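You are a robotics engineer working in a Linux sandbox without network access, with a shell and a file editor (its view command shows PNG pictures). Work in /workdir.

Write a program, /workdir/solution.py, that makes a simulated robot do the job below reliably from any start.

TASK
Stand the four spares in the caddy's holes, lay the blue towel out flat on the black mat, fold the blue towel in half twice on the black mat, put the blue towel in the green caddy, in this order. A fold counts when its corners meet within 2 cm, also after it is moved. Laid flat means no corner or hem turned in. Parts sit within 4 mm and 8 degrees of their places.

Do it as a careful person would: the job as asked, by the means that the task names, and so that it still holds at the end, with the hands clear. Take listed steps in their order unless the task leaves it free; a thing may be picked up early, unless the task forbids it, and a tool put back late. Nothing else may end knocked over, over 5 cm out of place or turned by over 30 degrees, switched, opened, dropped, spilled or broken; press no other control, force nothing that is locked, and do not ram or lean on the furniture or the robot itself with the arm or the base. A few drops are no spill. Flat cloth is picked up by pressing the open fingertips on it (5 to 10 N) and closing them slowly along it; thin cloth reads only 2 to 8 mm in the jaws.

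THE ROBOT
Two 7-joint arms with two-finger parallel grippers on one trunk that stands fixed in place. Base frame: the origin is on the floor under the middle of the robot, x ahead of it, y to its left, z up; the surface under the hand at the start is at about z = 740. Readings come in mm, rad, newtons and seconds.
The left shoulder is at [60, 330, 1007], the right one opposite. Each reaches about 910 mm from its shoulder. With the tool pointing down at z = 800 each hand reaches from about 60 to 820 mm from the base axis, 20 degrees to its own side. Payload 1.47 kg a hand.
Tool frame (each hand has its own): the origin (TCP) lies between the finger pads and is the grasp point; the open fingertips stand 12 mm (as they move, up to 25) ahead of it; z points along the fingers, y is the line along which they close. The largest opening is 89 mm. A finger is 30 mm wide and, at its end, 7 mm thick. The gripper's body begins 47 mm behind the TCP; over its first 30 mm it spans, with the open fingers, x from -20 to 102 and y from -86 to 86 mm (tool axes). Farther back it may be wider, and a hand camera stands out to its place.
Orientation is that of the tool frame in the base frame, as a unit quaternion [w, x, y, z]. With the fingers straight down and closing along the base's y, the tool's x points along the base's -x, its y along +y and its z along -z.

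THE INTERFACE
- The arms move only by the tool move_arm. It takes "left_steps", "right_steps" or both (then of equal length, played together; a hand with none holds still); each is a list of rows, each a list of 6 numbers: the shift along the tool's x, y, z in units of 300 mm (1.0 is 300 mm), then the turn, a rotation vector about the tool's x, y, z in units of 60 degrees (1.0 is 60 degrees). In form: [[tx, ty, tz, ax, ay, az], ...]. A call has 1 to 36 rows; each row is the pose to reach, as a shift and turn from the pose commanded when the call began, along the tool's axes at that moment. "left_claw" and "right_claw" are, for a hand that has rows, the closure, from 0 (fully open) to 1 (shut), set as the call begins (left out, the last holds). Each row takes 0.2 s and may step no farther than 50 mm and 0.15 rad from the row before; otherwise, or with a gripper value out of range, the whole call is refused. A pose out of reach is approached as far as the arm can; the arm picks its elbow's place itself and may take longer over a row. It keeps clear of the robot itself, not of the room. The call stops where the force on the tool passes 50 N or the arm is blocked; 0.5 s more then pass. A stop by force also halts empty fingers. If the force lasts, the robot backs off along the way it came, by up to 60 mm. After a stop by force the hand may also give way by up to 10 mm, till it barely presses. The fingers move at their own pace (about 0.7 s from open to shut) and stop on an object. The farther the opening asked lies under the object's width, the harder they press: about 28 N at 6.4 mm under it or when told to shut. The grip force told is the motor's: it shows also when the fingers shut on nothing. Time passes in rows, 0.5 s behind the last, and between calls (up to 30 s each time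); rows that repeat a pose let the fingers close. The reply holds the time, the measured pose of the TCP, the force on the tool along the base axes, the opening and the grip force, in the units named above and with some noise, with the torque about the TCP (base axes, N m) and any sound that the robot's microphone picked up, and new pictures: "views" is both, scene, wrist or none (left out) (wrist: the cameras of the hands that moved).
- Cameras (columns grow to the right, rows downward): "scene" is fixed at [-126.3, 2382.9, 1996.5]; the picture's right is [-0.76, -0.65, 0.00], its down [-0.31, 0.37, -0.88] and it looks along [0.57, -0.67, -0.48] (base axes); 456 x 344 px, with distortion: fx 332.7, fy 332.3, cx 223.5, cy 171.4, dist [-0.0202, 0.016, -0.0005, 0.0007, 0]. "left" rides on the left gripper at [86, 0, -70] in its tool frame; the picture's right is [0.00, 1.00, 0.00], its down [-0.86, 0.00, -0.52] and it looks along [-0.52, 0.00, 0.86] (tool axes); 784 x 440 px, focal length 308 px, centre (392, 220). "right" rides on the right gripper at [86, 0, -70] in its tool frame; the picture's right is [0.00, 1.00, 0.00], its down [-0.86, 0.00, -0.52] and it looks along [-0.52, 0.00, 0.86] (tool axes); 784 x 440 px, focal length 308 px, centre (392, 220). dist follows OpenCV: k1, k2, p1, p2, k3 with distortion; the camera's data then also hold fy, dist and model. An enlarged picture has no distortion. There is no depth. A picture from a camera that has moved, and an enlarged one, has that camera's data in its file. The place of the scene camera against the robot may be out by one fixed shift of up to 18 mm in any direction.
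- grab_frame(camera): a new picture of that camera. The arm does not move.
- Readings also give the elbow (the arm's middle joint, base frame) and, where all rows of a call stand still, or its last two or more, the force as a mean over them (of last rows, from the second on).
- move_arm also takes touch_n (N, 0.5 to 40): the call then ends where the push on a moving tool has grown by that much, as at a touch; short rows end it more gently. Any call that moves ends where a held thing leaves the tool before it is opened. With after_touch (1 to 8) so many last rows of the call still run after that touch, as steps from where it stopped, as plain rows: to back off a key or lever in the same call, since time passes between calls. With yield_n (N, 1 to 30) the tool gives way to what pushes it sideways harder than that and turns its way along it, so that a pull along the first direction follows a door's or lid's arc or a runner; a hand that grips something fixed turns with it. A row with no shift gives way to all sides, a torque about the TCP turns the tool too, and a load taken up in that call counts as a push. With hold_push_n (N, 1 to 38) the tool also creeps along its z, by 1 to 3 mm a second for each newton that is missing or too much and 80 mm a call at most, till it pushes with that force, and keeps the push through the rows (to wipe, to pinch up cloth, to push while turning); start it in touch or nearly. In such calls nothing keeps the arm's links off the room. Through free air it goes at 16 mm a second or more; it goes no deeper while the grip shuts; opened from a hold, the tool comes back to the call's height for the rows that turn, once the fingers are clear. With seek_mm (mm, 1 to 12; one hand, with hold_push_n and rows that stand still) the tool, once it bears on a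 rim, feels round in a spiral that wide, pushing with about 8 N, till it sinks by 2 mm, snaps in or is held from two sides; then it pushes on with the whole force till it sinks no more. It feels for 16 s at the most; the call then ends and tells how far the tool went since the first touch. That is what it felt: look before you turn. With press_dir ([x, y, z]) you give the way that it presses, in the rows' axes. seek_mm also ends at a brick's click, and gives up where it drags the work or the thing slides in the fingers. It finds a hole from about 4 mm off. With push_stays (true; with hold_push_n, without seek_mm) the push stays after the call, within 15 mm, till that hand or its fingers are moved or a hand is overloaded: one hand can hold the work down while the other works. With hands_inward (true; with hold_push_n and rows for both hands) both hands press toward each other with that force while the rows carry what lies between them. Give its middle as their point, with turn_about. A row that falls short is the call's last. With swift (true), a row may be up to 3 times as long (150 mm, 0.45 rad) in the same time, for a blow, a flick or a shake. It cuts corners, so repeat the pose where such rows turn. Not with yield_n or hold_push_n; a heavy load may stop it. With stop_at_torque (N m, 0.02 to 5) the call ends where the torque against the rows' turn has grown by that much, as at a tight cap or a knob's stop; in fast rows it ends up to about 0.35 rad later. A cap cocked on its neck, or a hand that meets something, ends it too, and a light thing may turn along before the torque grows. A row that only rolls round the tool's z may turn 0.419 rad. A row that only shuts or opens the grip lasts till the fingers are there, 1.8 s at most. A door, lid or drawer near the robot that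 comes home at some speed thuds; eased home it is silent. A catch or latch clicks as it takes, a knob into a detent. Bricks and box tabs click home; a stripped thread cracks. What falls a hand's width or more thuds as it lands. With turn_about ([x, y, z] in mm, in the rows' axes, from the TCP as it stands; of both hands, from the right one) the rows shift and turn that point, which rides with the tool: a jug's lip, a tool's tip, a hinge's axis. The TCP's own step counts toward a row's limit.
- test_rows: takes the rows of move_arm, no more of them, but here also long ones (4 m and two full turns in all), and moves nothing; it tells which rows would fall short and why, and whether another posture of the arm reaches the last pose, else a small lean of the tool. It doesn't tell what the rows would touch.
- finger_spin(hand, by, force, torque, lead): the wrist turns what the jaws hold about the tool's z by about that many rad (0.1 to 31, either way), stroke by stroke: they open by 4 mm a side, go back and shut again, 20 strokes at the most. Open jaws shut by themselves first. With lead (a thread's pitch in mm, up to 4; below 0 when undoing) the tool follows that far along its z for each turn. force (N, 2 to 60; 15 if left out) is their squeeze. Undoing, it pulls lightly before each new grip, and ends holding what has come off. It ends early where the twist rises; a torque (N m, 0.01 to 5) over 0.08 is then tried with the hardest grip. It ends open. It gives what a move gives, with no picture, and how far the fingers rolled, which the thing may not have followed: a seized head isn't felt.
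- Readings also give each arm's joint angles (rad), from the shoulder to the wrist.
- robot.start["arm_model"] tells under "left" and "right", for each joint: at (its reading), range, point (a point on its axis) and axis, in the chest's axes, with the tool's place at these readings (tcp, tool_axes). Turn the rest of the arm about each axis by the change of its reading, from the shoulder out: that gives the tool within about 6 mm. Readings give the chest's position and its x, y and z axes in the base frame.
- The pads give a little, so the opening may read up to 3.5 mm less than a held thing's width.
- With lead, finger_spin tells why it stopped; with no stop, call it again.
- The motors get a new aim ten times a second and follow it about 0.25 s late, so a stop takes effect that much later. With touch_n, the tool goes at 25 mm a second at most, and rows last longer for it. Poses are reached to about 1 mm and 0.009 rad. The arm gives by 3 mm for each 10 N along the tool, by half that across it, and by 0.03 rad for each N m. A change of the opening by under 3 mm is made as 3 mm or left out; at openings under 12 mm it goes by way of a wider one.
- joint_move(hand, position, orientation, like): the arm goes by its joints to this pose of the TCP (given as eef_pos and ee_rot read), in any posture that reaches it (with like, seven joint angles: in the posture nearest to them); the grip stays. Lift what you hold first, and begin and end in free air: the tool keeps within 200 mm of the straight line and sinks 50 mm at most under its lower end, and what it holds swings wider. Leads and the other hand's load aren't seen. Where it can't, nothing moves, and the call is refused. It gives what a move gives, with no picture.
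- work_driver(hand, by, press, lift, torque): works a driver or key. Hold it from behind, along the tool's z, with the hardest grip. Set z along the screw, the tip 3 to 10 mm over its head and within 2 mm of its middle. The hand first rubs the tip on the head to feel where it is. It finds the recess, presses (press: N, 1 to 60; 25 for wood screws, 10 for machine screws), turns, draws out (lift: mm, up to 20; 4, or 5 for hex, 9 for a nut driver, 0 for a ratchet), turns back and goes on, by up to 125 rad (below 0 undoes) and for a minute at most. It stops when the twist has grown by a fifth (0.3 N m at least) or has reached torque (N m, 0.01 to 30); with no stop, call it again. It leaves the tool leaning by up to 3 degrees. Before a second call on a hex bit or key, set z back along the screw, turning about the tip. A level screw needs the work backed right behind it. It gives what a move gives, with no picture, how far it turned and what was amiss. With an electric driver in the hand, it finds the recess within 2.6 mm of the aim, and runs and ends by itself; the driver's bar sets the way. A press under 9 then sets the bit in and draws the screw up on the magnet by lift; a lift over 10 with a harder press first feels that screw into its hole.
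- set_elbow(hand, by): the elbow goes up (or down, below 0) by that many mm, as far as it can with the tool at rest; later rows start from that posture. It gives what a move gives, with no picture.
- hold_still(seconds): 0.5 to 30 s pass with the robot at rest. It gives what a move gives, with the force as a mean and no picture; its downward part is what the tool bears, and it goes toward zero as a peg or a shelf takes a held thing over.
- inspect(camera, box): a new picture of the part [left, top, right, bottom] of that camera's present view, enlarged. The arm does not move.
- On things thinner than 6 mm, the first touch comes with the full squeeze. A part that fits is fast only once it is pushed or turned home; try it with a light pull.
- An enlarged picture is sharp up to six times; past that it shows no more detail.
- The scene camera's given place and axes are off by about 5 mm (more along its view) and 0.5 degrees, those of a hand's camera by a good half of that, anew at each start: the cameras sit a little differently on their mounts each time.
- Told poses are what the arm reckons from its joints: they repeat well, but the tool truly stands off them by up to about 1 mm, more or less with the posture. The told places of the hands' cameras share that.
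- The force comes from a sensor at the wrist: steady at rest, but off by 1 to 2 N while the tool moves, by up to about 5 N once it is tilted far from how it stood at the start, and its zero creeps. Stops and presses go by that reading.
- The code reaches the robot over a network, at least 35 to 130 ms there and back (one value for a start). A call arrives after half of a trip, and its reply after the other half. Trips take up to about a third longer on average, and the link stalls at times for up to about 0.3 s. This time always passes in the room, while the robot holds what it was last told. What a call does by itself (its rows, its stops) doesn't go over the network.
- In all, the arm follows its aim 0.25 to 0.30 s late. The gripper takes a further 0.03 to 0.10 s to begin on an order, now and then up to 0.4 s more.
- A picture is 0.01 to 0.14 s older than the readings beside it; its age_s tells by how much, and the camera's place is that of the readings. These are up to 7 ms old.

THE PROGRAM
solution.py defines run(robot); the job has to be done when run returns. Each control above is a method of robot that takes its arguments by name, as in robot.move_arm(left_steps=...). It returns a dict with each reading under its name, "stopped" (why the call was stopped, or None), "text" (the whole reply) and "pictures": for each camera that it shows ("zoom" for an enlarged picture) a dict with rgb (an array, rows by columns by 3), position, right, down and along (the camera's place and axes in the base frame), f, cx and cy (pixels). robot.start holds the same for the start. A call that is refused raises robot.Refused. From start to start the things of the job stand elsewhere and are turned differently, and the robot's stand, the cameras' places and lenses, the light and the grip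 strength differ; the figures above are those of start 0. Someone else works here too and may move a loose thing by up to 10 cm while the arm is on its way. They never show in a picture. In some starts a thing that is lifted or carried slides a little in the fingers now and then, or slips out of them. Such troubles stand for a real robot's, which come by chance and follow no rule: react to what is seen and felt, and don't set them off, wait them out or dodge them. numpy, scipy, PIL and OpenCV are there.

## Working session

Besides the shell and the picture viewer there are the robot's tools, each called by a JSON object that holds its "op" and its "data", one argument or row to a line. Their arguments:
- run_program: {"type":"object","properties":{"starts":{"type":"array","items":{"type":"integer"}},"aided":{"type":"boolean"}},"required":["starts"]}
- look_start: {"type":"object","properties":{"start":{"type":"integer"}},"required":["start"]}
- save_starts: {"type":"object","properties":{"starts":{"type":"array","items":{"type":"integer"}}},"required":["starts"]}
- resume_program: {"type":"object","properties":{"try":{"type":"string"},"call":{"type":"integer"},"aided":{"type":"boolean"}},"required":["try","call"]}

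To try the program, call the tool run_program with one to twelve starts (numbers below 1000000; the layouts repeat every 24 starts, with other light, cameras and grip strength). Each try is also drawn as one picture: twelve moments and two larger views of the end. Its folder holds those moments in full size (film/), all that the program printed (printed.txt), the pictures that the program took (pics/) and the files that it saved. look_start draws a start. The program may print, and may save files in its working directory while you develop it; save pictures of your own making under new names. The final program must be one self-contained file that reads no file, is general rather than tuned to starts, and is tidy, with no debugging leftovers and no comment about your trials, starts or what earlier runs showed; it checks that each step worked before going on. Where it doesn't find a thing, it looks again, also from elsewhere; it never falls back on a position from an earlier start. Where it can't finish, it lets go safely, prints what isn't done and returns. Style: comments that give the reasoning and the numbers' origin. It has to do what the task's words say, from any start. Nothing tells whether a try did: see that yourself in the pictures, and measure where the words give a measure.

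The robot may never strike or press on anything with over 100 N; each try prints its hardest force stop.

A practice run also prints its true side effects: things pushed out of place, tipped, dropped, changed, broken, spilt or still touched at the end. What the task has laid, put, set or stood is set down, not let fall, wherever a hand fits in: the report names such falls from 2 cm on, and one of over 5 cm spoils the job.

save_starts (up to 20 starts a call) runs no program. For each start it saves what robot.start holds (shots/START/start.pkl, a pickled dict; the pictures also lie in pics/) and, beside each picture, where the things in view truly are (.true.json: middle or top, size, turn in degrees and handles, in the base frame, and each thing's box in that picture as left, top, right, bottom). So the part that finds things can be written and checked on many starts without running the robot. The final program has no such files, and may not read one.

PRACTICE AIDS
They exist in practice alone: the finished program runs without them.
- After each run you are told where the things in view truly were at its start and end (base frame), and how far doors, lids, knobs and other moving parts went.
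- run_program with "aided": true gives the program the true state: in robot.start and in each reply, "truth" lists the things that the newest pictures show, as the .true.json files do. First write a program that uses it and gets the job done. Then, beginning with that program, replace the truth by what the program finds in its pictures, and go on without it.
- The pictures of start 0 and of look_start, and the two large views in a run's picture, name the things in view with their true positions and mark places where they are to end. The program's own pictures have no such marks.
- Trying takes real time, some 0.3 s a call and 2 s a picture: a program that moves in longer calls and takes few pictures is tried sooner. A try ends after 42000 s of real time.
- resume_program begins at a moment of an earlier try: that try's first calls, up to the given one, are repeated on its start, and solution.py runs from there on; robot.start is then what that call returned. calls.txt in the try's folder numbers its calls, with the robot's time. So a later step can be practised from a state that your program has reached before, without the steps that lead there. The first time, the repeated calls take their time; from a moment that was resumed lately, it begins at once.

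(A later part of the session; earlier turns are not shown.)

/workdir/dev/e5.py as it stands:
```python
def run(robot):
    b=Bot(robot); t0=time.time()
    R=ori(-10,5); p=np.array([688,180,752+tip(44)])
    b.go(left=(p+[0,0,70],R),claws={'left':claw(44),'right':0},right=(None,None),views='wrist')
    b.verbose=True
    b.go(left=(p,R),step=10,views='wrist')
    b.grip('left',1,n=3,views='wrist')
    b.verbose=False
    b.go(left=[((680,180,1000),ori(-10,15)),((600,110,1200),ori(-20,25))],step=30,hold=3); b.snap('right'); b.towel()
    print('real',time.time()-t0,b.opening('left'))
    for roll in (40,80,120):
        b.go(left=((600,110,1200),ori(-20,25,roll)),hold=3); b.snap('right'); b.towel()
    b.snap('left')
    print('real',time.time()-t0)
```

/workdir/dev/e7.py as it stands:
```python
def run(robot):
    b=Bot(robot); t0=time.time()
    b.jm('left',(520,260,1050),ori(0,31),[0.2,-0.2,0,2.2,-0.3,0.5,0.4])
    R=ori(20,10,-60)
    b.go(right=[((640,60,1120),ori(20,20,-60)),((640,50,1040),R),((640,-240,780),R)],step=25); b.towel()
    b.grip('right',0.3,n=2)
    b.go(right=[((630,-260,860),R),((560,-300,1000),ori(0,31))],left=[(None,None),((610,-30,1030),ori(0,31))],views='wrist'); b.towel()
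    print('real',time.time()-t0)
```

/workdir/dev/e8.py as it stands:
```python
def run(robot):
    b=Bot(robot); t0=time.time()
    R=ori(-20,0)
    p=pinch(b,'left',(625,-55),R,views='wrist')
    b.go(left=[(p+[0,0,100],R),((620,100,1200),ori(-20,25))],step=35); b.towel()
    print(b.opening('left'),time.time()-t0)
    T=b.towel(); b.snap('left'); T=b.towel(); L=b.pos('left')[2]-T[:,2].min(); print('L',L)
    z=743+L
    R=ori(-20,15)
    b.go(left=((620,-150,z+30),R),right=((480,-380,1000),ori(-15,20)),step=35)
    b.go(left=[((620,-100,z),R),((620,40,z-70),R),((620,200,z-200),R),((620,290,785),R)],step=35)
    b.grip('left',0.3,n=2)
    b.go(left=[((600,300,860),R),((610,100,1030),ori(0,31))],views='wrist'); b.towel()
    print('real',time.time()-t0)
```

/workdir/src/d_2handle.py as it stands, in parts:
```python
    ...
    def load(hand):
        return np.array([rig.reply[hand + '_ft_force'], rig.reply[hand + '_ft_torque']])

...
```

```bash
cd /workdir/src; cat b_find.py c_spares.py
```

```text
# ---------------------------------------------------------------------------------- finding things

# rings: (radius, height) of the coloured part of the body. plain: from where to where it is white or steel.
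# hole: its width in the caddy's block. grip: how far above its foot a spare is taken, near its top so
# that the fingers clear the block.
Spare = namedtuple('Spare', 'name colour width height rings plain hole grip')
TUBE = Spare('tube spanner', None, 22, 70, ((11, 0), (11, 70)), (0, 70), 23.3, 60)
POT = Spare('grease pot', 'blue', 41, 54, ((20, 14), (21.5, 54)), (0, 14), 41.3, 48)
CARTON = Spare('plug carton', 'yellow', 24, 75, ((17, 0), (17, 75)), (0, 0), 25.5, 63)
PHIAL = Spare('oil phial', 'orange', 32, 84, ((16, 0), (16, 61), (11, 67)), (30, 57), 33.4, 59)
# The narrow gaps between the holes suit this order best.
SPARES = (TUBE, POT, CARTON, PHIAL)

# foot: the middle of the bottom face. heading: of a side if it stands, of its top if it lies.
# misfit: how far (mm) the outline seen is from the one expected.
Place = namedtuple('Place', 'foot heading lying misfit')
Caddy = namedtuple('Caddy', 'box block holes')   # the box heads toward the block's end
Bench = namedtuple('Bench', 'mat edge')          # edge: the x of the table's near edge


def find_mat(view):
    """The mat is the large patch darker than the table (0.6 times as bright) and without colour."""
    grid = np.stack(np.meshgrid(np.arange(400., 1000, 2), np.arange(-500., 400, 2), [MAT]), -1)[:, :, 0]
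    pixels = view.pixels(grid)
    grey, saturation = sample(view.grey, pixels), sample(view.saturation, pixels)
    plain = view.inside(pixels) & (saturation < 0.2)
    ahead = plain & (pixels[..., 1] < 250)         # the fingers begin below this row
    limit = cv2.threshold(grey[ahead].clip(0, 255).astype(np.uint8), 0, 255, cv2.THRESH_OTSU)[0]
    level = np.median(grey[ahead & (grey < limit)])
    found = patches(opened(plain & (grey < 1.28 * level) & (grey > 0.72 * level), 15), 150 ** 2)
    if found:
        mat = Box.around((found[0] - .5) * 2 + grid[0, 0, :2])
        if area_of(found[0]) * 4 > 0.7 * mat.length * mat.width:
            return mat


def find_edge(view, mat):
    """The table's near edge is the change of colour before the mat that runs along the mat's whole width."""
    points = np.array([[mat.point(-mat.length / 2 - before, left, TABLE) for left in np.arange(-0.5, 0.5, 0.01) * mat.width]
                       for before in range(10, 80)])
    colours = np.array([sample(np.log(view.rgb[..., channel] + 10), view.pixels(points)) for channel in range(3)])
    change = np.median(gaussian_filter1d(colours, 1.5, axis=1, order=1), 2)
    return points[np.linalg.norm(change, axis=0).argmax(), :, 0].mean()


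def white_balance(view, area):
    """The gains that make an area grey on the whole."""
    grid = [area.point(ahead * area.length, left * area.width)
            for ahead in np.linspace(-0.2, 0.4, 20) for left in np.linspace(-0.4, 0.4, 30)]
    pixels = view.pixels(grid)
    columns, rows = pixels[view.inside(pixels)].astype(int).T
    colour = np.median(view.rgb[rows, columns], 0)
    return colour.mean() / colour


def find_caddy(view):
    """The green tray, and the wooden block across one end of it."""
    green = opened(view.mask('green'), 2)
    found = patches(cv2.dilate(green, np.ones((3, 3))), 2000)
    if not found or not view.inside(found[0]).all():
        return None
    box = Box.around(view.on_level(found[0], CADDY_RIM))
    if box.width > box.length:
        box = Box.around(view.on_level(found[0], CADDY_RIM), box.heading + 90)
    rows, columns = np.nonzero(opened(view.mask('wood') & (view.saturation < COLOURS['orange'][2])))
    wood = view.on_level(np.c_[columns, rows] + .5, BLOCK_TOP)
    wood = wood[box.holds(wood)]
    if len(wood) < 200:
        return None
    if np.median(box.local(wood)[:, 0]) < 0:
        box = box._replace(heading=wrap(box.heading + 180))
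    # The block takes up the last 60 mm of the tray.
    return Caddy(box, Box(box.point(box.length / 2 - 32), box.heading, 60, box.width), {})


def outline_of(spare, width, heading, count=32):
    """Points along the outline of a spare's cross-section, or of its hole."""
    ring = circle(width / 2, count)
    if spare is CARTON:
        ring = (ring * (width / 2) / np.abs(ring).max(1, keepdims=True)) @ turn(UP, -heading)[:2, :2]
    return np.c_[ring, np.zeros(count)]


def contrast(view, image, centres, outer, inner):
    """How much higher the image is on the outer outline than on the inner, all the way round.

    It is the mean of the two weakest of eight sectors, so a mere arc of an edge does not count.
    """
    step = sample(image, view.pixels(centres[:, None] + outer)) - sample(image, view.pixels(centres[:, None] + inner))
    return np.sort(step.reshape(len(centres), 8, -1).mean(2), 1)[:, :2].mean(1)


def best_spot(score, box, z, step=1.5):
    """Where in the box the score is highest: first on a grid, then to a fifth of a millimetre."""
    def grid(reach_ahead, reach_left, step):
        ahead, left = np.meshgrid(np.arange(-reach_ahead, reach_ahead, step), np.arange(-reach_left, reach_left, step))
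        return np.c_[ahead.ravel(), left.ravel(), 0 * left.ravel()] @ turn(UP, -box.heading)

    spots = box.point(z=z) + grid(box.length / 2, box.width / 2, step)
    spots = spots[score(spots).argmax()] + grid(3, 3, 0.2)
    scores = score(spots)
    return spots[scores >= scores.max() - 0.1 * abs(scores.max())].mean(0), scores.max()


def find_hole(view, caddy, spare):
    """The middle of the spare's hole: the spot with wood all round an outline of its size."""
    wood = np.log(view.rgb[..., 0] + 10)          # the block's top is redder and lighter than any hole
    outer, inner = (outline_of(spare, spare.hole + more, caddy.box.heading) for more in (3, -3))
    hole, score = best_spot(lambda spots: contrast(view, wood, spots, outer, inner), caddy.block, BLOCK_TOP)
    DBG['hole'] = score  #DBG
    return hole if score > 0.25 else None


def middle_of(spare, place):
    return place.foot + spare.height / 2 * (toward(place.heading) if place.lying else UP)


def fit_standing(view, spare, pixels):
    """The place where the standing spare's outline matches that of these pixels best.

    Convex outlines are compared by how far they reach in each of 24 directions.
    """
    ways = circle(1, 24)
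    section = circle(1, 4, 45) if spare is CARTON else circle(1, 24)
    body = np.vstack([np.c_[radius * section, np.full(len(section), z)] for radius, z in spare.rings])
    reach = (pixels @ ways.T).max(0) + 0.5
    rough = view.on_level((pixels.min(0) + pixels.max(0)) / 2, MAT + 25)
    scale = (view.eye[2] - MAT - 25) / view.focal

    def misfit(values):
        return scale * ((view.pixels(at_height(values, MAT) + body @ turn(UP, -values[2])) @ ways.T).max(0) - reach)

    fit = min((least_squares(misfit, [*rough[:2], heading], loss='soft_l1', max_nfev=25) for heading in (0, 45)),
              key=lambda fit: fit.cost)
    return Place(at_height(fit.x, MAT), fit.x[2], False, float(np.sqrt(np.mean(fit.fun ** 2))))


def find_lying(view, spare, area):
    """A lying spare is a bar lighter than what is round it, with its colour and its plain part in their order."""
    reach = np.arange(-50, 51, 2.)
    grid = np.array([[area.point(ahead, left, MAT + spare.width / 2) for left in np.arange(-50, area.width + 51, 2) - area.width / 2]
                     for ahead in np.arange(-50, area.length + 51, 2) - area.length / 2])
    pixels = view.pixels(grid)
    light = sample(np.log(view.value + 10), pixels)
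    if spare is TUBE:                                 # no colour at all may be near, as the carton can glare white
        colour = cv2.dilate(sample(np.float32(view.saturation > 0.35), pixels), np.ones((7, 7)))
    else:
        colour = sample(np.float32(view.mask(spare.colour)), pixels)
    length, best = spare.rings[-1][1], (-np.inf,)
    for heading in range(0, 180 if spare in (TUBE, CARTON) else 360, 4):
        along, across = (np.stack(np.meshgrid(reach, reach, indexing='ij'), -1) @ turn(UP, heading)[:2, :2]).transpose(2, 0, 1)
        outside = np.maximum(np.abs(along) - length / 2, np.abs(across) - spare.width / 2)
        bar, rim = outside < 0, np.abs(outside - 3) < 3
        order = np.where((spare.plain[0] < along + length / 2) & (along + length / 2 < spare.plain[1]), -1, 1)
        score = (cv2.filter2D(light, -1, bar / bar.sum() - rim / rim.sum())
                 + cv2.filter2D(colour, -1, order * bar / bar.sum()))[25:-25, 25:-25]
        spot = np.unravel_index(score.argmax(), score.shape)
        best = max(best, (score[spot], heading + area.heading, spot))
    score, heading, spot = best
    DBG['lying'] = score  #DBG
    return Place(grid[25:, 25:][spot] - length / 2 * toward(heading), heading, True, 0.) if score > 0.62 else None


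def find_tube(view, area):
    """A standing tube shows as a bright ring round a dark bore."""
    light = np.log(view.grey + 10)
    ring, bore, beside = (outline_of(TUBE, width, 0, 16) for width in (20, 13, 27))

    def score(spots):
        return np.minimum(contrast(view, light, spots, ring, bore), contrast(view, light, spots, ring, beside) + 0.3)

    top, strength = best_spot(score, area, MAT + TUBE.height, 2)
    DBG['tube'] = strength  #DBG
    return Place(at_height(top, MAT), 0., False, 0.) if strength > 0.35 else None


def find_standing(view, spare, area):
    """The place within the area where the spare's colour looks most like it standing, or None."""
    if spare is TUBE:
        return find_tube(view, area)
    # Glare bleaches parts of a top, and the label parts the phial's colour in two; both lie within 18 mm of colour.
    mask = opened(view.mask(spare.colour), 2)
    size = int(36 * view.focal / (view.eye[2] - MAT - 30)) | 1
    near = cv2.dilate(mask, cv2.getStructuringElement(cv2.MORPH_ELLIPSE, (size, size)))
    if spare is not PHIAL:
        mask |= opened(near & (view.value > 215) & (view.saturation < 0.45), 5)
    count, labels = cv2.connectedComponents(near if spare is PHIAL else cv2.dilate(mask, np.ones((5, 5))))
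    places = []
    for label in range(1, count):
        rows, columns = np.nonzero(mask & (labels == label))
        pixels = np.c_[columns, rows] + .5
        size = len(pixels) * ((view.eye[2] - MAT - 30) / view.focal) ** 2
        if 150 < size < 9000 and area.holds(view.on_level(pixels.mean(0), MAT + 30)):
            places.append(fit_standing(view, spare, pixels))
    return min(places, key=lambda place: place.misfit, default=None)


def find_below(view, spare, area):
    """A spare's place from straight above, where only a standing one fits its outline to within 2 mm."""
    place = find_standing(view, spare, area)
    lies = place.misfit > 2 if place else spare is TUBE
    return find_lying(view, spare, area) if lies else place


# ---------------------------------------------------------------------------------- the bench

# From 430 mm up a camera takes in 600 by 1100 mm; its fingers hide only what is nearer than x = 540.
LOOKOUT = {hand: np.array([600., 200. * SIDE[hand], MAT + 430]) for hand in HANDS}
# Other viewpoints, as offsets from the first.
ELSEWHERE = np.array([[0, 0, 0], [70, 0, -40], [-40, 90, -20], [50, 170, -50], [40, -110, -30]], float)


def park(rig, hand):
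    """Draws a hand back toward its shoulder, out of the other's way."""
    rig.move({hand: (np.array([450., 330. * SIDE[hand] - 60 * (hand == 'right') * SIDE[hand], 1120.]), tool(0, LOOK_DOWN))})


def look_from(rig, hand, eye, axes=tool(0, LOOK_DOWN), jaws=None):
    rig.move({hand: looking(eye, axes)}, jaws, rest=1)
    return rig.view(hand)


def search(rig, finder, what):
    """Applies a finder to the right camera's view of the bench, from one place after another."""
    for offset in ELSEWHERE:
        found = finder(look_from(rig, 'right', LOOKOUT['right'] + offset, jaws=WIDE))
        if found is not None:
            return found
    raise Setback(f'{what} is not to be seen')


def set_up(rig):
    """Brings both cameras over the bench, calibrates them and returns the bench."""
    for hand in HANDS:
        rig.posture(hand, looking(LOOKOUT[hand]))
    views = {hand: rig.view(hand) for hand in HANDS}
    for hand in HANDS:
        rig.calibrate(hand, [View(rig.robot.start['pictures'][hand]), views[hand]])
    park(rig, 'left')
    # The bench as a whole is grey enough to find the mat by; the mat then gives the exact balance.
    rig.gains['right'] = white_balance(views['right'], around(LOOKOUT['right'] + [90, 150, 0], 400))
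    mat = search(rig, find_mat, 'the mat')
    rig.gains = {hand: white_balance(views[hand], mat) for hand in HANDS}
    note('SETUP', repr(dict(mat=[mat.centre.round(1).tolist(), *np.round(mat[1:], 1).tolist()], shift={h: v.round(2).tolist() for h, v in rig.shift.items()}, gains={h: v.round(3).tolist() for h, v in rig.gains.items()})))  #DBG
    return Bench(mat, find_edge(rig.view('right'), mat))


# ---------------------------------------------------------------------------------- the spares

LEAN = 25                     # with this lean the arm reaches the block, and the camera sees the hole
CLEAR = MAT + 135             # at this height of the TCP the fingers pass over every standing spare
ROOM = 14                     # the jaws open this much wider than a spare to go down round it


def clearance(point, axes, opening, others):
    """The least gap between the gripper and other spares, given as {spare: place}."""
    # A finger is 8 mm thick at its tip and its links stand out more and more toward the body.
    shell = [(x, side * (opening / 2 + out), z) for side in (1, -1) for x in (-15, 0, 15)
             for z, out in ((20, 0), (20, 8), (0, 9), (-12, 14), (-25, 24), (-40, 40))]
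    shell += [(x, y, z) for x in (-20, 20, 60, 102) for y in range(-60, 61, 30) for z in (-47, -77)]
    shell = point + np.array(shell) @ axes.T
    gap = 50.
    for spare, place in others.items():
        way = toward(place.heading) if place.lying else UP
        along = (shell - place.foot) @ way
        beside = np.linalg.norm(shell - place.foot - along[:, None] * way, axis=1) - spare.rings[-1][0] - 3 * (spare is PHIAL)
        gap = min(gap, np.maximum(beside, np.maximum(along - spare.height, -along)).min())
    return gap


def grasp_of(spare, place, heading):
    """The spare is held by the ends of the pads, 14 mm ahead of the TCP."""
    axes = tool(heading, LEAN)
    return place.foot + spare.grip * UP - 14 * axes[:, 2], axes


def best_heading(rig, spare, place, others):
    """The heading that leaves the fingers most room, else the easiest, and that room."""
    easy = bearing('right', place.foot) / 2
    if spare is CARTON:
        headings = [wrap(place.heading, 90) + quarter for quarter in (-90, 0, 90)]
    else:
        headings = range(-40, 81, 10)
    rooms = {heading: clearance(*grasp_of(spare, place, heading), spare.width + ROOM, others)
             for heading in headings
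             if -50 <= heading <= 85 and rig.reaches('right', grasp_of(spare, place, heading))}
    if not rooms:
        return easy, -50.
    heading = max(rooms, key=lambda heading: min(rooms[heading], 12) - 0.05 * abs(heading - easy))
    return heading, rooms[heading]


def look_down_on(rig, spare, place, others):
    """A spare's place from close above it; it may have been moved or have fallen over."""
    for _ in range(3):
        middle = at_height(middle_of(spare, place), CLEAR + 100)
        view = look_from(rig, 'right', middle, tool(best_heading(rig, spare, place, others)[0], LEAN), spare.width + ROOM)
        place = find_below(view, spare, around(middle, 110))
        if place is None:
            raise Setback(f'the {spare.name} is no longer where it was')
        if distance(middle_of(spare, place)[:2], middle[:2]) < 8:
            break
    return place


def holds(rig, spare):
    return -1.8 < rig.opening('right') - spare.width < 3


def check_held(rig, spare):
    if not holds(rig, spare):
        raise Setback(f'the {spare.name} is not in the jaws')


def go_round(rig, spare, pose):
    """Lowers the open fingers on either side of a spare, gently, in case it has been moved."""
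    rig.move({'right': pose}, step=5, touch_n=4)
    if rig.stopped:
        raise Setback(f'a finger met something beside the {spare.name}')


def close_on(rig, spare, point):
    """Closes the jaws; returns where the given point of the spare then is in the tool's frame."""
    # 3 mm under the width holds firmly and spares the carton.
    rig.grip('right', spare.width - 3)
    check_held(rig, spare)
    held = rig.axes('right').T @ (point - rig.position('right'))
    return held * [1, 0, 1]                        # the jaws have centred it


def pick(rig, spare, place, others):
    """Grips a standing spare; returns where its foot is in the tool's frame."""
    point, axes = grasp_of(spare, place, best_heading(rig, spare, place, others)[0])
    rig.move({'right': (at_height(point, CLEAR), axes)})
    go_round(rig, spare, (point, axes))
    view = rig.view('right')
    seen = find_standing(view, spare, around(place.foot, 30))
    note('between', spare.name, seen and (seen.foot - place.foot, seen.misfit))  #DBG
    if seen is None or distance(seen.foot, place.foot) > 6:
        keep(view, 'not between', [place.foot], true=False)  #DBG
        raise Setback(f'the {spare.name} is not between the fingers')
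    return close_on(rig, spare, place.foot)


def lower_to_touch(rig, depth, force=3):
    rig.move({'right': (rig.position('right') - depth * UP, None)}, step=4, touch_n=force)


def insert(rig, spare, held, caddy):
    """Carries the held spare to its hole and lets it down to the caddy's floor; returns the hole."""
    # The carton has to be square to its hole. The tube's is next to the wall, which the wrist
    # keeps off by leaning toward it.
    axes = tool(caddy.box.heading - 20 * (spare is TUBE), LEAN)

    def over(point, z):
        return at_height(point, z) - axes @ held, axes

    def foot():
        return rig.position('right') + rig.axes('right') @ held

    high = MAT + PHIAL.height + 10
    front = -55 * toward(caddy.box.heading)
    hole = caddy.holes[spare]
    rig.rise('right', high - foot()[2])
    rig.move({'right': [over(hole + front, high), over(hole + front, BLOCK_TOP + 25)]}, rest=2)
    check_held(rig, spare)
    hole = find_hole(rig.view('right'), Caddy(caddy.box, around(hole, 24), None), spare)
    if hole is None:
        raise Setback(f'the hole for the {spare.name} is no longer where it was')
    rig.move({'right': [over(hole, BLOCK_TOP + 25), over(hole, BLOCK_TOP + 12)]}, rest=1)
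    # The arm misses a pose by up to 1 mm and half a degree, and the hole is only 0.7 mm wider a side.
    rig.move({'right': (rig.position('right') + at_height(hole, BLOCK_TOP + 12) - foot(), None)}, rest=1)
    lower_to_touch(rig, foot()[2] - CADDY_FLOOR + 1.5)
    note('first touch', spare.name, foot() - hole, rig.opening('right'))  #DBG
    if rig.stopped and foot()[2] > CADDY_FLOOR + 6:
        check_held(rig, spare)
        rig.play({'right': [rig.pose('right')] * 4}, hold_push_n=6, seek_mm=4,
                 press_dir=(rig.axes('right').T @ -UP).tolist())
        note('seek', foot() - hole, str(rig.stopped)[30:100])  #DBG
    check_held(rig, spare)
    # It may have slid in the jaws, so half of the hole's depth is taken as being in.
    if foot()[2] > BLOCK_TOP - 14:
        raise Setback(f'the {spare.name} did not go into its hole')
    return hole


def let_go(rig, spare, room=5):
    """Opens just enough to be free, as the gaps beside a seated spare are 14 mm, and draws off."""
    rig.grip('right', spare.width + room)
    rig.move({'right': (at_height(rig.position('right'), CLEAR + 5), None)}, step=25)


def put_back(rig, spare, pose):
    """Stands the held spare where it was taken from, so that it can be gripped afresh."""
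    high = pose[0][2] + PHIAL.height + 10
    rig.move({'right': [(at_height(rig.position('right'), high), None), (at_height(pose[0], high), pose[1]),
                        raised(pose, 20)]})
    lower_to_touch(rig, 30)
    let_go(rig, spare, ROOM)


def seat(rig, spare, place, others, caddy):
    held = pick(rig, spare, place, others)
    taken = rig.pose('right')
    try:
        hole = insert(rig, spare, held, caddy)
    except Setback:
        if holds(rig, spare):
            put_back(rig, spare, taken)
        raise
    let_go(rig, spare)
    # From straight above only its top shows, and that has to lie over the hole.
    view = look_from(rig, 'right', at_height(hole, CLEAR + 108), tool(caddy.box.heading - 20 * (spare is TUBE), LEAN))
    seen = find_standing(view, spare, around(hole, 36))
    note('seated', spare.name, seen and (seen.foot - hole, seen.misfit))  #DBG
    if seen is None or distance(seen.foot[:2], hole[:2]) > 7:
        keep(view, 'not seated')  #DBG
        raise Setback(f'the {spare.name} does not stand in its hole')


WAIST = 35                    # this far from its foot, any of the spares is near its balance


def grip_lying(rig, spare, waist, axes, opening):
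    """Grips a lying spare with the fingertips 3 mm over the mat; returns the pose."""
    pose = at_height(waist, MAT + 3 + 15 * abs(axes[2, 0])) - finger_length(spare.width) * axes[:, 2], axes
    rig.move({'right': [raised(pose, 110), raised(pose, 45)]}, opening)
    go_round(rig, spare, pose)
    close_on(rig, spare, waist)
    return pose


def line_up(rig, spare, place, spot):
    """Lays a fallen spare on the spot, along the arm's bearing; returns its new place."""
    waist = place.foot + WAIST * toward(place.heading)
    easy = bearing('right', waist)
    axes = reach_down(rig, 'right', waist, easy + wrap(place.heading - easy, 180))
    if axes is None:
        raise Setback(f'the {spare.name} lies out of reach')
    # Where the reach keeps the jaws askew to it, they open wider and turn it as they close.
    askew = wrap(place.heading - heading_of(axes[:, 0]))
    slant = np.radians(min(abs(wrap(askew, 180)), 50))
    point = grip_lying(rig, spare, waist, axes, spare.width / np.cos(slant) + 30 * np.tan(slant) + ROOM)[0]
    swing = turn(UP, bearing('right', spot) - heading_of(axes[:, 0]))
    goal = at_height(spot, waist[2]) + swing @ (point - waist), swing @ axes
    rig.move({'right': [raised((point, axes), 50), raised(goal, 50), raised(goal, 8)]})
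    lower_to_touch(rig, 9)
    check_held(rig, spare)
    let_go(rig, spare, ROOM)
    heading = bearing('right', spot) + 180 * (abs(askew) > 90)
    return Place(at_height(spot, waist[2]) - WAIST * toward(heading), heading, True, 0.)


def stand_up(rig, spare, place):
    """Stands up a spare that lies along the arm's bearing, by a quarter turn of the wrist."""
    waist = place.foot + WAIST * toward(place.heading)
    easy = bearing('right', waist)
    # Leaning back by more than this, the camera would come too near the mat.
    first, last = (-20, 70) if abs(wrap(place.heading - easy)) < 90 else (60, -30)
    rest = outstretched('right', at_height(waist, CLEAR + 20), 10)
    rig.posture('right', rest)
    point, axes = grip_lying(rig, spare, waist, tool(easy, first), spare.width + ROOM)
    upright = tool(easy, last)
    goal = at_height(waist, MAT) - upright @ axes.T @ (place.foot - point), upright
    rig.move({'right': [raised((point, axes), 45), raised(goal, 35), raised(goal, 12)]})
    lower_to_touch(rig, 25)
    check_held(rig, spare)
    let_go(rig, spare, ROOM)
    rig.move({'right': rest})


def raise_fallen(rig, spare, place, others, mat, feet):
    """Stands a fallen spare up on the near part of the mat, where the hand can lean both ways."""
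    # The ends of the tube and the carton look alike, but the foot stays near to where it was.
    middle = middle_of(spare, place)
    if spare in (TUBE, CARTON) and (middle - feet.get(spare, place.foot)) @ toward(place.heading) < 0:
        place = place._replace(foot=2 * middle - place.foot, heading=place.heading + 180)
    spot = max((mat.point(-120, left) for left in (-70, -115, -25)),
               key=lambda spot: min([150] + [distance(spot, middle_of(*other)) for other in others.items()]))
    place = line_up(rig, spare, place, spot)
    feet[spare] = place.foot
    stand_up(rig, spare, place)


def survey_holes(rig):
    """Finds the caddy with the holes that are empty, and the spares that stand in the others."""
    caddy = search(rig, find_caddy, 'the caddy')
    view = look_from(rig, 'right', caddy.block.point(-40, 10, CLEAR + 125))
    holes = {spare: find_hole(view, caddy, spare) for spare in SPARES}
    seated = [spare for spare in SPARES if holes[spare] is None and find_standing(view, spare, caddy.block)]
    return caddy._replace(holes={spare: hole for spare, hole in holes.items() if hole is not None}), seated


def survey_spares(rig, mat, wanted):
    """Roughly where the wanted spares are. They may have been moved 100 mm, or have fallen off the mat."""
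    area = mat._replace(length=mat.length + 40, width=mat.width + 160)
    places = {}

    def finder(view):
        for spare in wanted:
            place = places.get(spare) or find_standing(view, spare, area) or spare is TUBE and find_lying(view, spare, area)
            if place:
                places[spare] = place
        keep(view, 'survey', [middle_of(s, p) for s, p in places.items()], true=False)  #DBG
        return places if len(places) == len(wanted) else None

    try:
        return search(rig, finder, 'a spare')
    except Setback:
        return places


def free_right_hand(rig):
    """Sets down what the right hand holds and rises clear of the spares."""
    if rig.reply['right_grip_force'] > 5 and rig.opening('right') > TUBE.width - 2:
        lower_to_touch(rig, max(rig.position('right')[2] - MAT - 25, 1))
    rig.grip('right', min(rig.opening('right') + 8, WIDE))
    rig.move({'right': (at_height(rig.position('right'), max(CLEAR + 40, rig.position('right')[2])), None)})


def stand_spares(rig, mat):
    """Seats one spare after another; returns the names of those that it could not."""
    wanted, caddy = list(SPARES), None
    feet, fallen, setbacks = {}, set(), Counter()
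    feet = DBG.get('feet', feet)  #DBG
    for _ in range(DBG.get('goes', 24)):
        spare = None
        try:
            if caddy is None:
                caddy, seated = survey_holes(rig)
                wanted = [spare for spare in wanted if spare not in seated]
            if not wanted:
                break
            places = survey_spares(rig, mat, wanted)
            others = {spare: {s: p for s, p in places.items() if s is not spare} for spare in places}
            ready = [spare for spare in wanted if spare in places and spare in caddy.holes]
            if not ready:
                raise Setback('no spare with an empty hole is to be seen')
            # Take the first in order round which the fingers have 4 mm, else the one with most room.
            # The fallen need much room and so come last; one that keeps failing gives way to the others.
            spare = max(ready, key=lambda s: min(best_heading(rig, s, places[s], others[s])[1], 4)
                        - 100 * (s in fallen) - 20 * (setbacks[s] // 2))
            place = look_down_on(rig, spare, places[spare], others[spare])
            note('place', spare.name, place.foot, place.heading, place.lying, place.misfit, TRUTH.get(spare.name, {}).get('centre'))  #DBG
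            if not place.lying:
                feet[spare] = place.foot
                seat(rig, spare, place, others[spare], caddy)
                wanted.remove(spare)
            elif fallen | {spare} >= set(ready) or spare in fallen:
                raise_fallen(rig, spare, place, others[spare], mat, feet)
                fallen.discard(spare)
            else:
                fallen.add(spare)
        except Setback as setback:
            print(f'Trying again: {setback}.')
            note('SETBACK', setback)  #DBG
            caddy = None
            setbacks[spare] += 1
            free_right_hand(rig)
    return [spare.name for spare in wanted]
```

```bash
cd /workdir; ls runs | tail -30; nproc; free -g; cat dev/lg.py; cat dev/tc.py; cat dev/f1.py; cat dev/f4.py; cat runs/093_start37/printed.txt | tail -20
```

```text
089_start21
089_start23
089_start4
089_start6
090_start24
090_start25
090_start26
090_start27
090_start28
090_start29
090_start30
090_start31
090_start32
090_start33
090_start34
090_start35
091_start27
092_start27
093_start36
093_start37
093_start38
093_start39
093_start40
093_start41
093_start42
093_start43
093_start44
093_start45
093_start46
093_start47
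2
               total        used        free      shared  buff/cache   available
Mem:               3           0           2           0           1           3
Swap:              0           0           0
import pickle,glob,numpy as np,cv2
for f in ('a_base','b_find','c_spares','d_1see','d_2handle','d_3spread','dbg'): exec(open('/workdir/src/%s.py'%f).read())
note=keep=towel=scene=lambda *a,**k:None
mat=Box(np.array([690,-85,MAT]),0,370,390)
def views(pat,name='towel'):
    for d in sorted(d for p in pat.split(',') for d in glob.glob(f'/workdir/runs/{p}*')):
        try: L=pickle.load(open(d+'/log.pkl','rb'))
        except Exception: continue
        for i,l in enumerate(L):
            n,eye,A,rgb,tr=l[:5]
            if n==name:
                f,c=l[5] if len(l)>5 else (308,(392,220))
                yield d[-11:].split('/')[-1].replace('_start','.')+'/%d'%(i+1),View(dict(right=A[:,0],down=A[:,1],along=A[:,2],position=eye,f=f,cx=c[0],cy=c[1],rgb=rgb)),tr
AREA=mat._replace(centre=mat.point(0, 90), length=mat.length + 160, width=mat.width + 270)
def sheet(ims,cols):
    ims=list(ims)
    while len(ims)%cols: ims.append(ims[0]*0)
    cv2.imwrite('/tmp/a.png',np.vstack([np.hstack(ims[i:i+cols]) for i in range(0,len(ims),cols)]))
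import sys,glob,cv2,pickle,numpy as np,re
# tc.py RUNGLOB name-regex cols size [slice]: kept pictures, one row per run, cropped round the blue
ds=sorted((d for g in sys.argv[1].split(',') for d in glob.glob(f'/workdir/runs/{g}*')),key=lambda d:(d.split('_')[0],int(d.split('start')[-1]))); cols=int(sys.argv[3]); W=int(sys.argv[4]); H=W*3//4; ims=[]
for d in ds:
    try: names=[l[0] for l in pickle.load(open(d+'/log.pkl','rb'))]
    except Exception: continue
    ps=[(d+'/top%03d.png'%(i+1),n,i+1) for i,n in enumerate(names) if re.search(sys.argv[2],n)]
    if len(sys.argv)>5: ps=eval('ps[%s]'%sys.argv[5])
    for p,n,i in ps:
        im=cv2.imread(p)
        if im.shape[:2]==(440,784) and n in('towel','flat','folded'): im=im[0:300,190:590]
        k=min(W/im.shape[1],H/im.shape[0]); im=cv2.resize(im,None,fx=k,fy=k,interpolation=cv2.INTER_AREA)
        o=np.zeros((H,W,3),np.uint8); o[:min(H,im.shape[0]),:min(W,im.shape[1])]=im[:H,:W]
        cv2.putText(o,'%s/%d %s'%(d.split('start')[-1],i,n),(5,H-6),0,0.5,(0,255,255)); ims.append(o)
    while len(ims)%cols and len(ps)>1: ims.append(np.zeros((H,W,3),np.uint8))
while len(ims)%cols: ims.append(ims[0]*0)
cv2.imwrite('/tmp/a.png',np.vstack([np.hstack(ims[i:i+cols]) for i in range(0,len(ims),cols)])); print(len(ims))
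import glob,re,sys,pickle,numpy as np,cv2
from lg import *
ims=[]
def crop(l,W=300,H=230):
    n,eye,A,rgb,tr,(f,c)=l
    v=View(dict(right=A[:,0],down=A[:,1],along=A[:,2],position=eye,f=f,cx=c[0],cy=c[1],rgb=rgb)); C=np.array(tr['blue towel']['own_corners'])
    m=v.mask('towel'); p=patches(m)[0]; cc=(p.min(0)+p.max(0))/2; k=min(W/(np.ptp(p[:,0])+8),H/(np.ptp(p[:,1])+8))
    M=np.array([[k,0,W/2-k*cc[0]],[0,k,H/2-k*cc[1]]]); med=np.median(rgb[m][:,1])
    g=np.clip((rgb[...,1]/med-0.55)*330,0,255).astype(np.uint8); im=cv2.cvtColor(cv2.warpAffine(g,M,(W,H),flags=cv2.INTER_CUBIC),cv2.COLOR_GRAY2BGR)
    for j,q in enumerate(C):
        u=tuple(map(int,M@np.r_[v.pixels(q)-.5,1])); cv2.circle(im,u,2,(0,0,255),-1); cv2.putText(im,'%d:%d'%(j,q[2]-743),(int(u[0]*.7+W*.15)-12,int(u[1]*.7+H*.15)+(8 if j>1 else -4)),0,0.4,(0,0,255))
    return im,C
for d in sorted(glob.glob('../runs/%s*'%sys.argv[1])):
    L=pickle.load(open(d+'/log.pkl','rb'))
    for i,l in enumerate(L):
        if l[0]=='close' and L[i-1][0]=='towel':
            b,C=crop(l,180); g=max(distance(C[a,:2],C[e,:2]) for a,e in((0,3),(1,2)))
            if eval(sys.argv[2]):
                a,_=crop(L[i-1]); o=np.hstack([a,b]); cv2.putText(o,'%s/%d g=%d'%(d[-2:],i+1,g),(90,115),0,0.5,(0,255,255)); ims.append(o)
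print(len(ims)); sheet(ims[:16],4)
import glob,re,sys,numpy as np
np.set_printoptions(precision=2,suppress=True,linewidth=150)
R=[]
for d in sorted(glob.glob('../runs/%s*'%sys.argv[1])):
    T=[]
    for l in open(d+'/notes.txt'):
        w=l.split()[2:]
        if not w: continue
        if w[0]=='TOWEL': T.append(np.array(eval(re.search(r'\[\[.*\]\]',l).group(0)),float))
        if w[0]=='level': P=[np.array(x.split(),float) for x in re.findall(r'\[([^\]]*)\]',l)]
        if w[:2]==['GAP','fold1']:
            C=T[-4:]; o=sorted(range(4),key=lambda k:(C[0][k,0]>620,-C[0][k,1])); F,Pn,Tr,E=[c[o] for c in C]  # NL NR FL FR ; left half ends on top
            aim=((F[2,1]+F[3,1])/2-P[0][1])-((F[0,1]+F[1,1])/2-P[1][1])
            pin=((Pn[2,1]+Pn[3,1])/2-P[0][1])-((Pn[0,1]+Pn[1,1])/2-P[1][1])
            pinx=(Pn[0,0]-Pn[1,0]+Pn[2,0]-Pn[3,0])/2-(F[0,0]-F[1,0]+F[2,0]-F[3,0])/2
            R.append([aim,pin,pinx,(F[0,0]-F[1,0]+F[2,0]-F[3,0])/2,Tr[0,0]-Tr[1,0],Tr[2,0]-Tr[3,0],E[0,0]-E[1,0],E[2,0]-E[3,0],E[0,1]-E[1,1],E[2,1]-E[3,1],E[2,2]-E[3,2]])
R=np.array(R); print('aim pin pinx rot trailN trailF endN endF yN yF zF',len(R)); print(R.mean(0)); print(np.median(R,0)); print(R.std(0)); print(np.corrcoef(R.T)[4:10])
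Trying again: the plug carton did not go into its hole.
Trying again: the fold came out 257 by 183 mm.
Trying again: a move was stopped (stopped in row 1 (right hand): the held thing left the tool; the commanded pose is now the measured one).
Trying again: the right hand has no cloth in it.
Trying again: the fold came out 256 by 184 mm.
Trying again: the fold came out 139 by 179 mm.
Trying again: the right hand did not reach [ 610.  150. 1103.].
Trying again: the fold came out 155 by 183 mm.
Trying again: the fold came out 253 by 195 mm.
Trying again: the fold came out 136 by 184 mm.
Trying again: a move was stopped (stopped in row 1 (right hand): the held thing left the tool; the commanded pose is now the measured one).
The job is done.
3082 [24, 27, 42, 81, 58, 81, 93, 105, 51, 49, 35, 40, 37, 55, 74, 66, 68, 24, 20, 40, 73, 102, 50, 33, 40, 85, 89, 105, 32, 49, 59, 60, 41, 78, 84, 105, 29, 70, 90, 105, 49, 66, 66, 86, 106, 27, 37, 50, 65, 63, 51, 94, 99, 94, 104] ['fold1 32/27', 'fold1 24/22', 'fold1 15/8', 'fold2 12/8', 'in 26/26', 'in 33/33', 'in 33/33', 'fold1 22/18', 'fold2 31/31', 'fold1 34/34', 'fold1 13/12', 'fold2 26/23', 'fold1 23/10', 'fold2 15/9', 'in 16/12', 'in 14/12']
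3082 real 9343.4
```

```bash
cd /workdir; for d in runs/093_*; do echo -n "$d: "; grep -m1 -B8 "GAP fold1" $d/notes.txt | grep -E "area|GAP" | cut -c1-110 | tr '\n' '|'; echo; done; python3 -c "
import pickle
L=pickle.load(open('runs/093_start37/log.pkl','rb'))
print(L[-1][4]['blue towel'])"; cat src/e5.py src/e7.py src/e8.py | head -80
```

```text
runs/093_start36: 520 #275 area 104.4 99.0 [(97, 1), (86, 5), (89, 3), (91, 0)] real 1522.2|561 #295 GAP fold1 28.3 16.6 [[126, 2, 6], [-114, 1, -19], [-122, 0, -16], [111, -4, 29]]|
runs/093_start37: 521 #276 area 105.5 99.0 [(90, 4), (86, 6), (88, 3), (92, 0)] real 1399.4|561 #296 GAP fold1 32.1 27.2 [[-125, 7, -5], [118, 4, 0], [116, 3, -5], [-109, -14, 11]]|
runs/093_start38: 1262 #663 area 104.3 99.0 [(88, 4), (85, 3), (87, 5), (86, 3)] real 4488.1|1300 #682 GAP fold1 12.7 4.1 [[126, 0, 8], [-127, 0, -2], [-123, 0, -14], [123, -1, 7]]|
runs/093_start39: 444 #243 area 105.3 99.0 [(86, 7), (87, 4), (89, 3), (88, 0)] real 1102.2|481 #263 GAP fold1 6.5 6.3 [[-127, 1, -5], [122, 0, 8], [128, -1, 7], [-123, 0, -10]]|
runs/093_start40: 763 #401 area 104.7 99.0 [(88, 0), (85, 6), (90, 5), (92, 2)] real 2349.7|802 #420 GAP fold1 11.0 11.0 [[-121, 1, -16], [119, 5, 20], [124, 2, 13], [-122, -9, -16]]|
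runs/093_start41: 670 #373 area 105.3 99.0 [(89, 5), (89, 3), (88, 5), (87, 0)] real 1386.8|710 #392 GAP fold1 39.1 37.2 [[133, 2, 5], [-117, 20, 0], [-132, -14, -11], [117, -8, 5]]|
runs/093_start42: 1375 #695 area 106.0 100.0 [(89, 3), (87, 3), (86, 5), (96, 3)] real 4573.6|1409 #714 GAP fold1 16.6 9.0 [[127, 2, 16], [-123, 4, -3], [-123, -4, -17], [120, -2, 3]]|
runs/093_start43: 663 #359 area 105.3 100.0 [(85, 4), (87, 4), (91, 4), (89, 0)] real 1789.9|702 #379 GAP fold1 10.7 7.1 [[-126, 3, -8], [122, -1, 17], [125, 0, 7], [-121, -2, -16]]|
runs/093_start44: 358 #203 area 103.3 97.0 [(85, 5), (87, 6), (87, 6), (85, 3)] real 941.7|399 #222 GAP fold1 18.4 18.4 [[-121, -2, -15], [118, -10, 9], [125, 7, 9], [-123, 5, -3]]|
runs/093_start45: 608 #320 area 104.1 98.0 [(89, 2), (84, 4), (90, 2), (92, 3)] real 1745.5|649 #341 GAP fold1 10.7 8.1 [[123, 2, 13], [-124, 2, -7], [-119, 0, -16], [119, -4, 10]]|
runs/093_start46: 1346 #663 area 104.7 100.0 [(92, 2), (87, 5), (88, 4), (87, 4)] real 4404.2|1384 #682 GAP fold1 10.9 8.6 [[125, 2, 13], [-122, 3, -7], [-123, -2, -16], [120, -4, 10]]|
runs/093_start47: 
{'name': 'blue towel', 'centre': [651.0, -416.0, 750.0], 'corners': [[566.0, -356.0, 755.0], [569.0, -474.0, 745.0], [730.0, -485.0, 754.0], [741.0, -358.0, 749.0]], 'top_z': 767.0, 'own_corners': [[566.0, -356.0, 755.0], [578.0, -357.0, 747.0], [572.0, -353.0, 748.0], [569.0, -356.0, 746.0]], 'lies_open': 0.23}
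def run(robot):
    rig, bench = resumed_any(robot); edge = 480
    stand_by(rig, 'left')
    for mid in (-85, -50):
        ys = {h: mid + SIDE[h] * 72 for h in HANDS}
        try:
            for hand in ('right', 'left'):
                rig.posture(hand, outstretched(hand, (edge + 20, ys[hand] + 40 * SIDE[hand], MAT + 210), 25))
            rig.move({hand: [by_faces(hand, (edge - b, ys[hand], TABLE + 2 + u), LEVEL, 0) for b, u in ((50, 150), (50, 40), (14, 20))] for hand in HANDS}, 0)
            say('at', why(rig))
            starts = {hand: np.array([edge - 10, ys[hand], TABLE + 2]) for hand in HANDS}
            rig.move({hand: [by_faces(hand, starts[hand] + part * np.array([207, 0, 0]) + (up + 10) * UP, pitch) for part, up, pitch in TURN_OVER] for hand in HANDS}, step=15, rest=1)
            say('ok', why(rig))
        except Setback as e: say(e, why(rig))
        try: rig.move({h: (rig.position(h) + [0, 40 * SIDE[h], 80], None) for h in HANDS})
        except Setback as e: say(e, why(rig))
    dbg_end()
def run(robot):
    rig, bench = resumed_any(robot)
    try:
        pile = look_closely(rig, np.array([640., -85]), 4)
        inward = toward(pile.heading)
        scrape(rig, pile.point(-pile.length / 2), inward)
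        rig.rise('right', 10); zoom(rig, 'right', 'held', (192, 90, 592, 390))
        p, R = rig.pose('right'); note(p)
        rig.move({'right': (p - 12 * inward, R)}, 50, rest=4); zoom(rig, 'right', 'open', (192, 90, 592, 390))
        rig.rise('right', 70); zoom(rig, 'right', 'up', (192, 40, 592, 340))
        rig.posture('right', bending_up('right', -85)[0])
        rig.move({'right': bending_up('right', -85) + [by_faces('right', (510, -85, MAT + 15), 38, 85)]}, 85, rest=2); zoom(rig, 'right', 'side', (192, 90, 592, 390))
        rig.move({'right': bending_up('right', -85)[::-1]})
        rig.posture('left', (np.array([600, 120, MAT + 150.]), tool(-90, 30)))
        rig.move({'left': (np.array([600, 110, MAT + 45.]), tool(-90, 70))}, WIDE, rest=2); zoom(rig, 'left', 'side', (242, 0, 542, 225))
        rig.move({'left': (np.array([600, 120, MAT + 150.]), tool(-90, 30))})
        look_closely(rig, np.array([640., -85]), 4)
    except Setback as e: say('SETBACK', e)
    finally: say(DBG.get('gaps')); dbg_end()
def topple(rig, mat, n=2):
    places = survey_spares(rig, mat, SPARES)
    rng = np.random.default_rng(int(abs(places[POT].foot[0] * 7)))
    for i in rng.permutation(4)[:n]:
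        spare = SPARES[i]
        others = {s: p for s, p in places.items() if s is not spare}
        try:
            place = look_down_on(rig, spare, places[spare], others); FEET[spare] = place.foot
            held = pick(rig, spare, place, others); del places[spare]
            foot = place.foot; h = bearing('right', foot) + rng.uniform(-15, 15); k = rng.integers(3) if foot[0] < 680 else 0
            rig.rise('right', 100)
            axes = [tool(h, 65), turn(toward(h), 40) @ tool(h, 25), turn(toward(h), -40) @ tool(h, 25)][k]
            p = at_height(foot, MAT + 14) - axes @ held
            rig.move({'right': [(p + 100 * UP, axes), (p + 15 * UP, axes)]}); lower_to_touch(rig, 25)
            rig.grip('right', spare.width + 30); rig.move({'right': (rig.position('right') - 40 * axes[:, 2], None)})
        except Setback as e: note(e)
        rig.rise('right', 100)
        rig.posture('right', looking(LOOKOUT['right']))
    note('TOPPLED')
FEET = {}
def run(robot):
    rig = Rig(robot); bench = set_up(rig); note('edge', bench.edge)
    try:
        topple(rig, bench.mat)
        DBG['feet'] = FEET; DBG['goes'] = 14
        say(stand_spares(rig, bench.mat))
        keep(look_from(rig, 'right', LOOKOUT['right']), 'end')
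        say({k: t['tilt'] for k, t in TRUTH.items() if 'tilt' in t})
    except Setback as e: say(e)
    finally: dbg_end()
```

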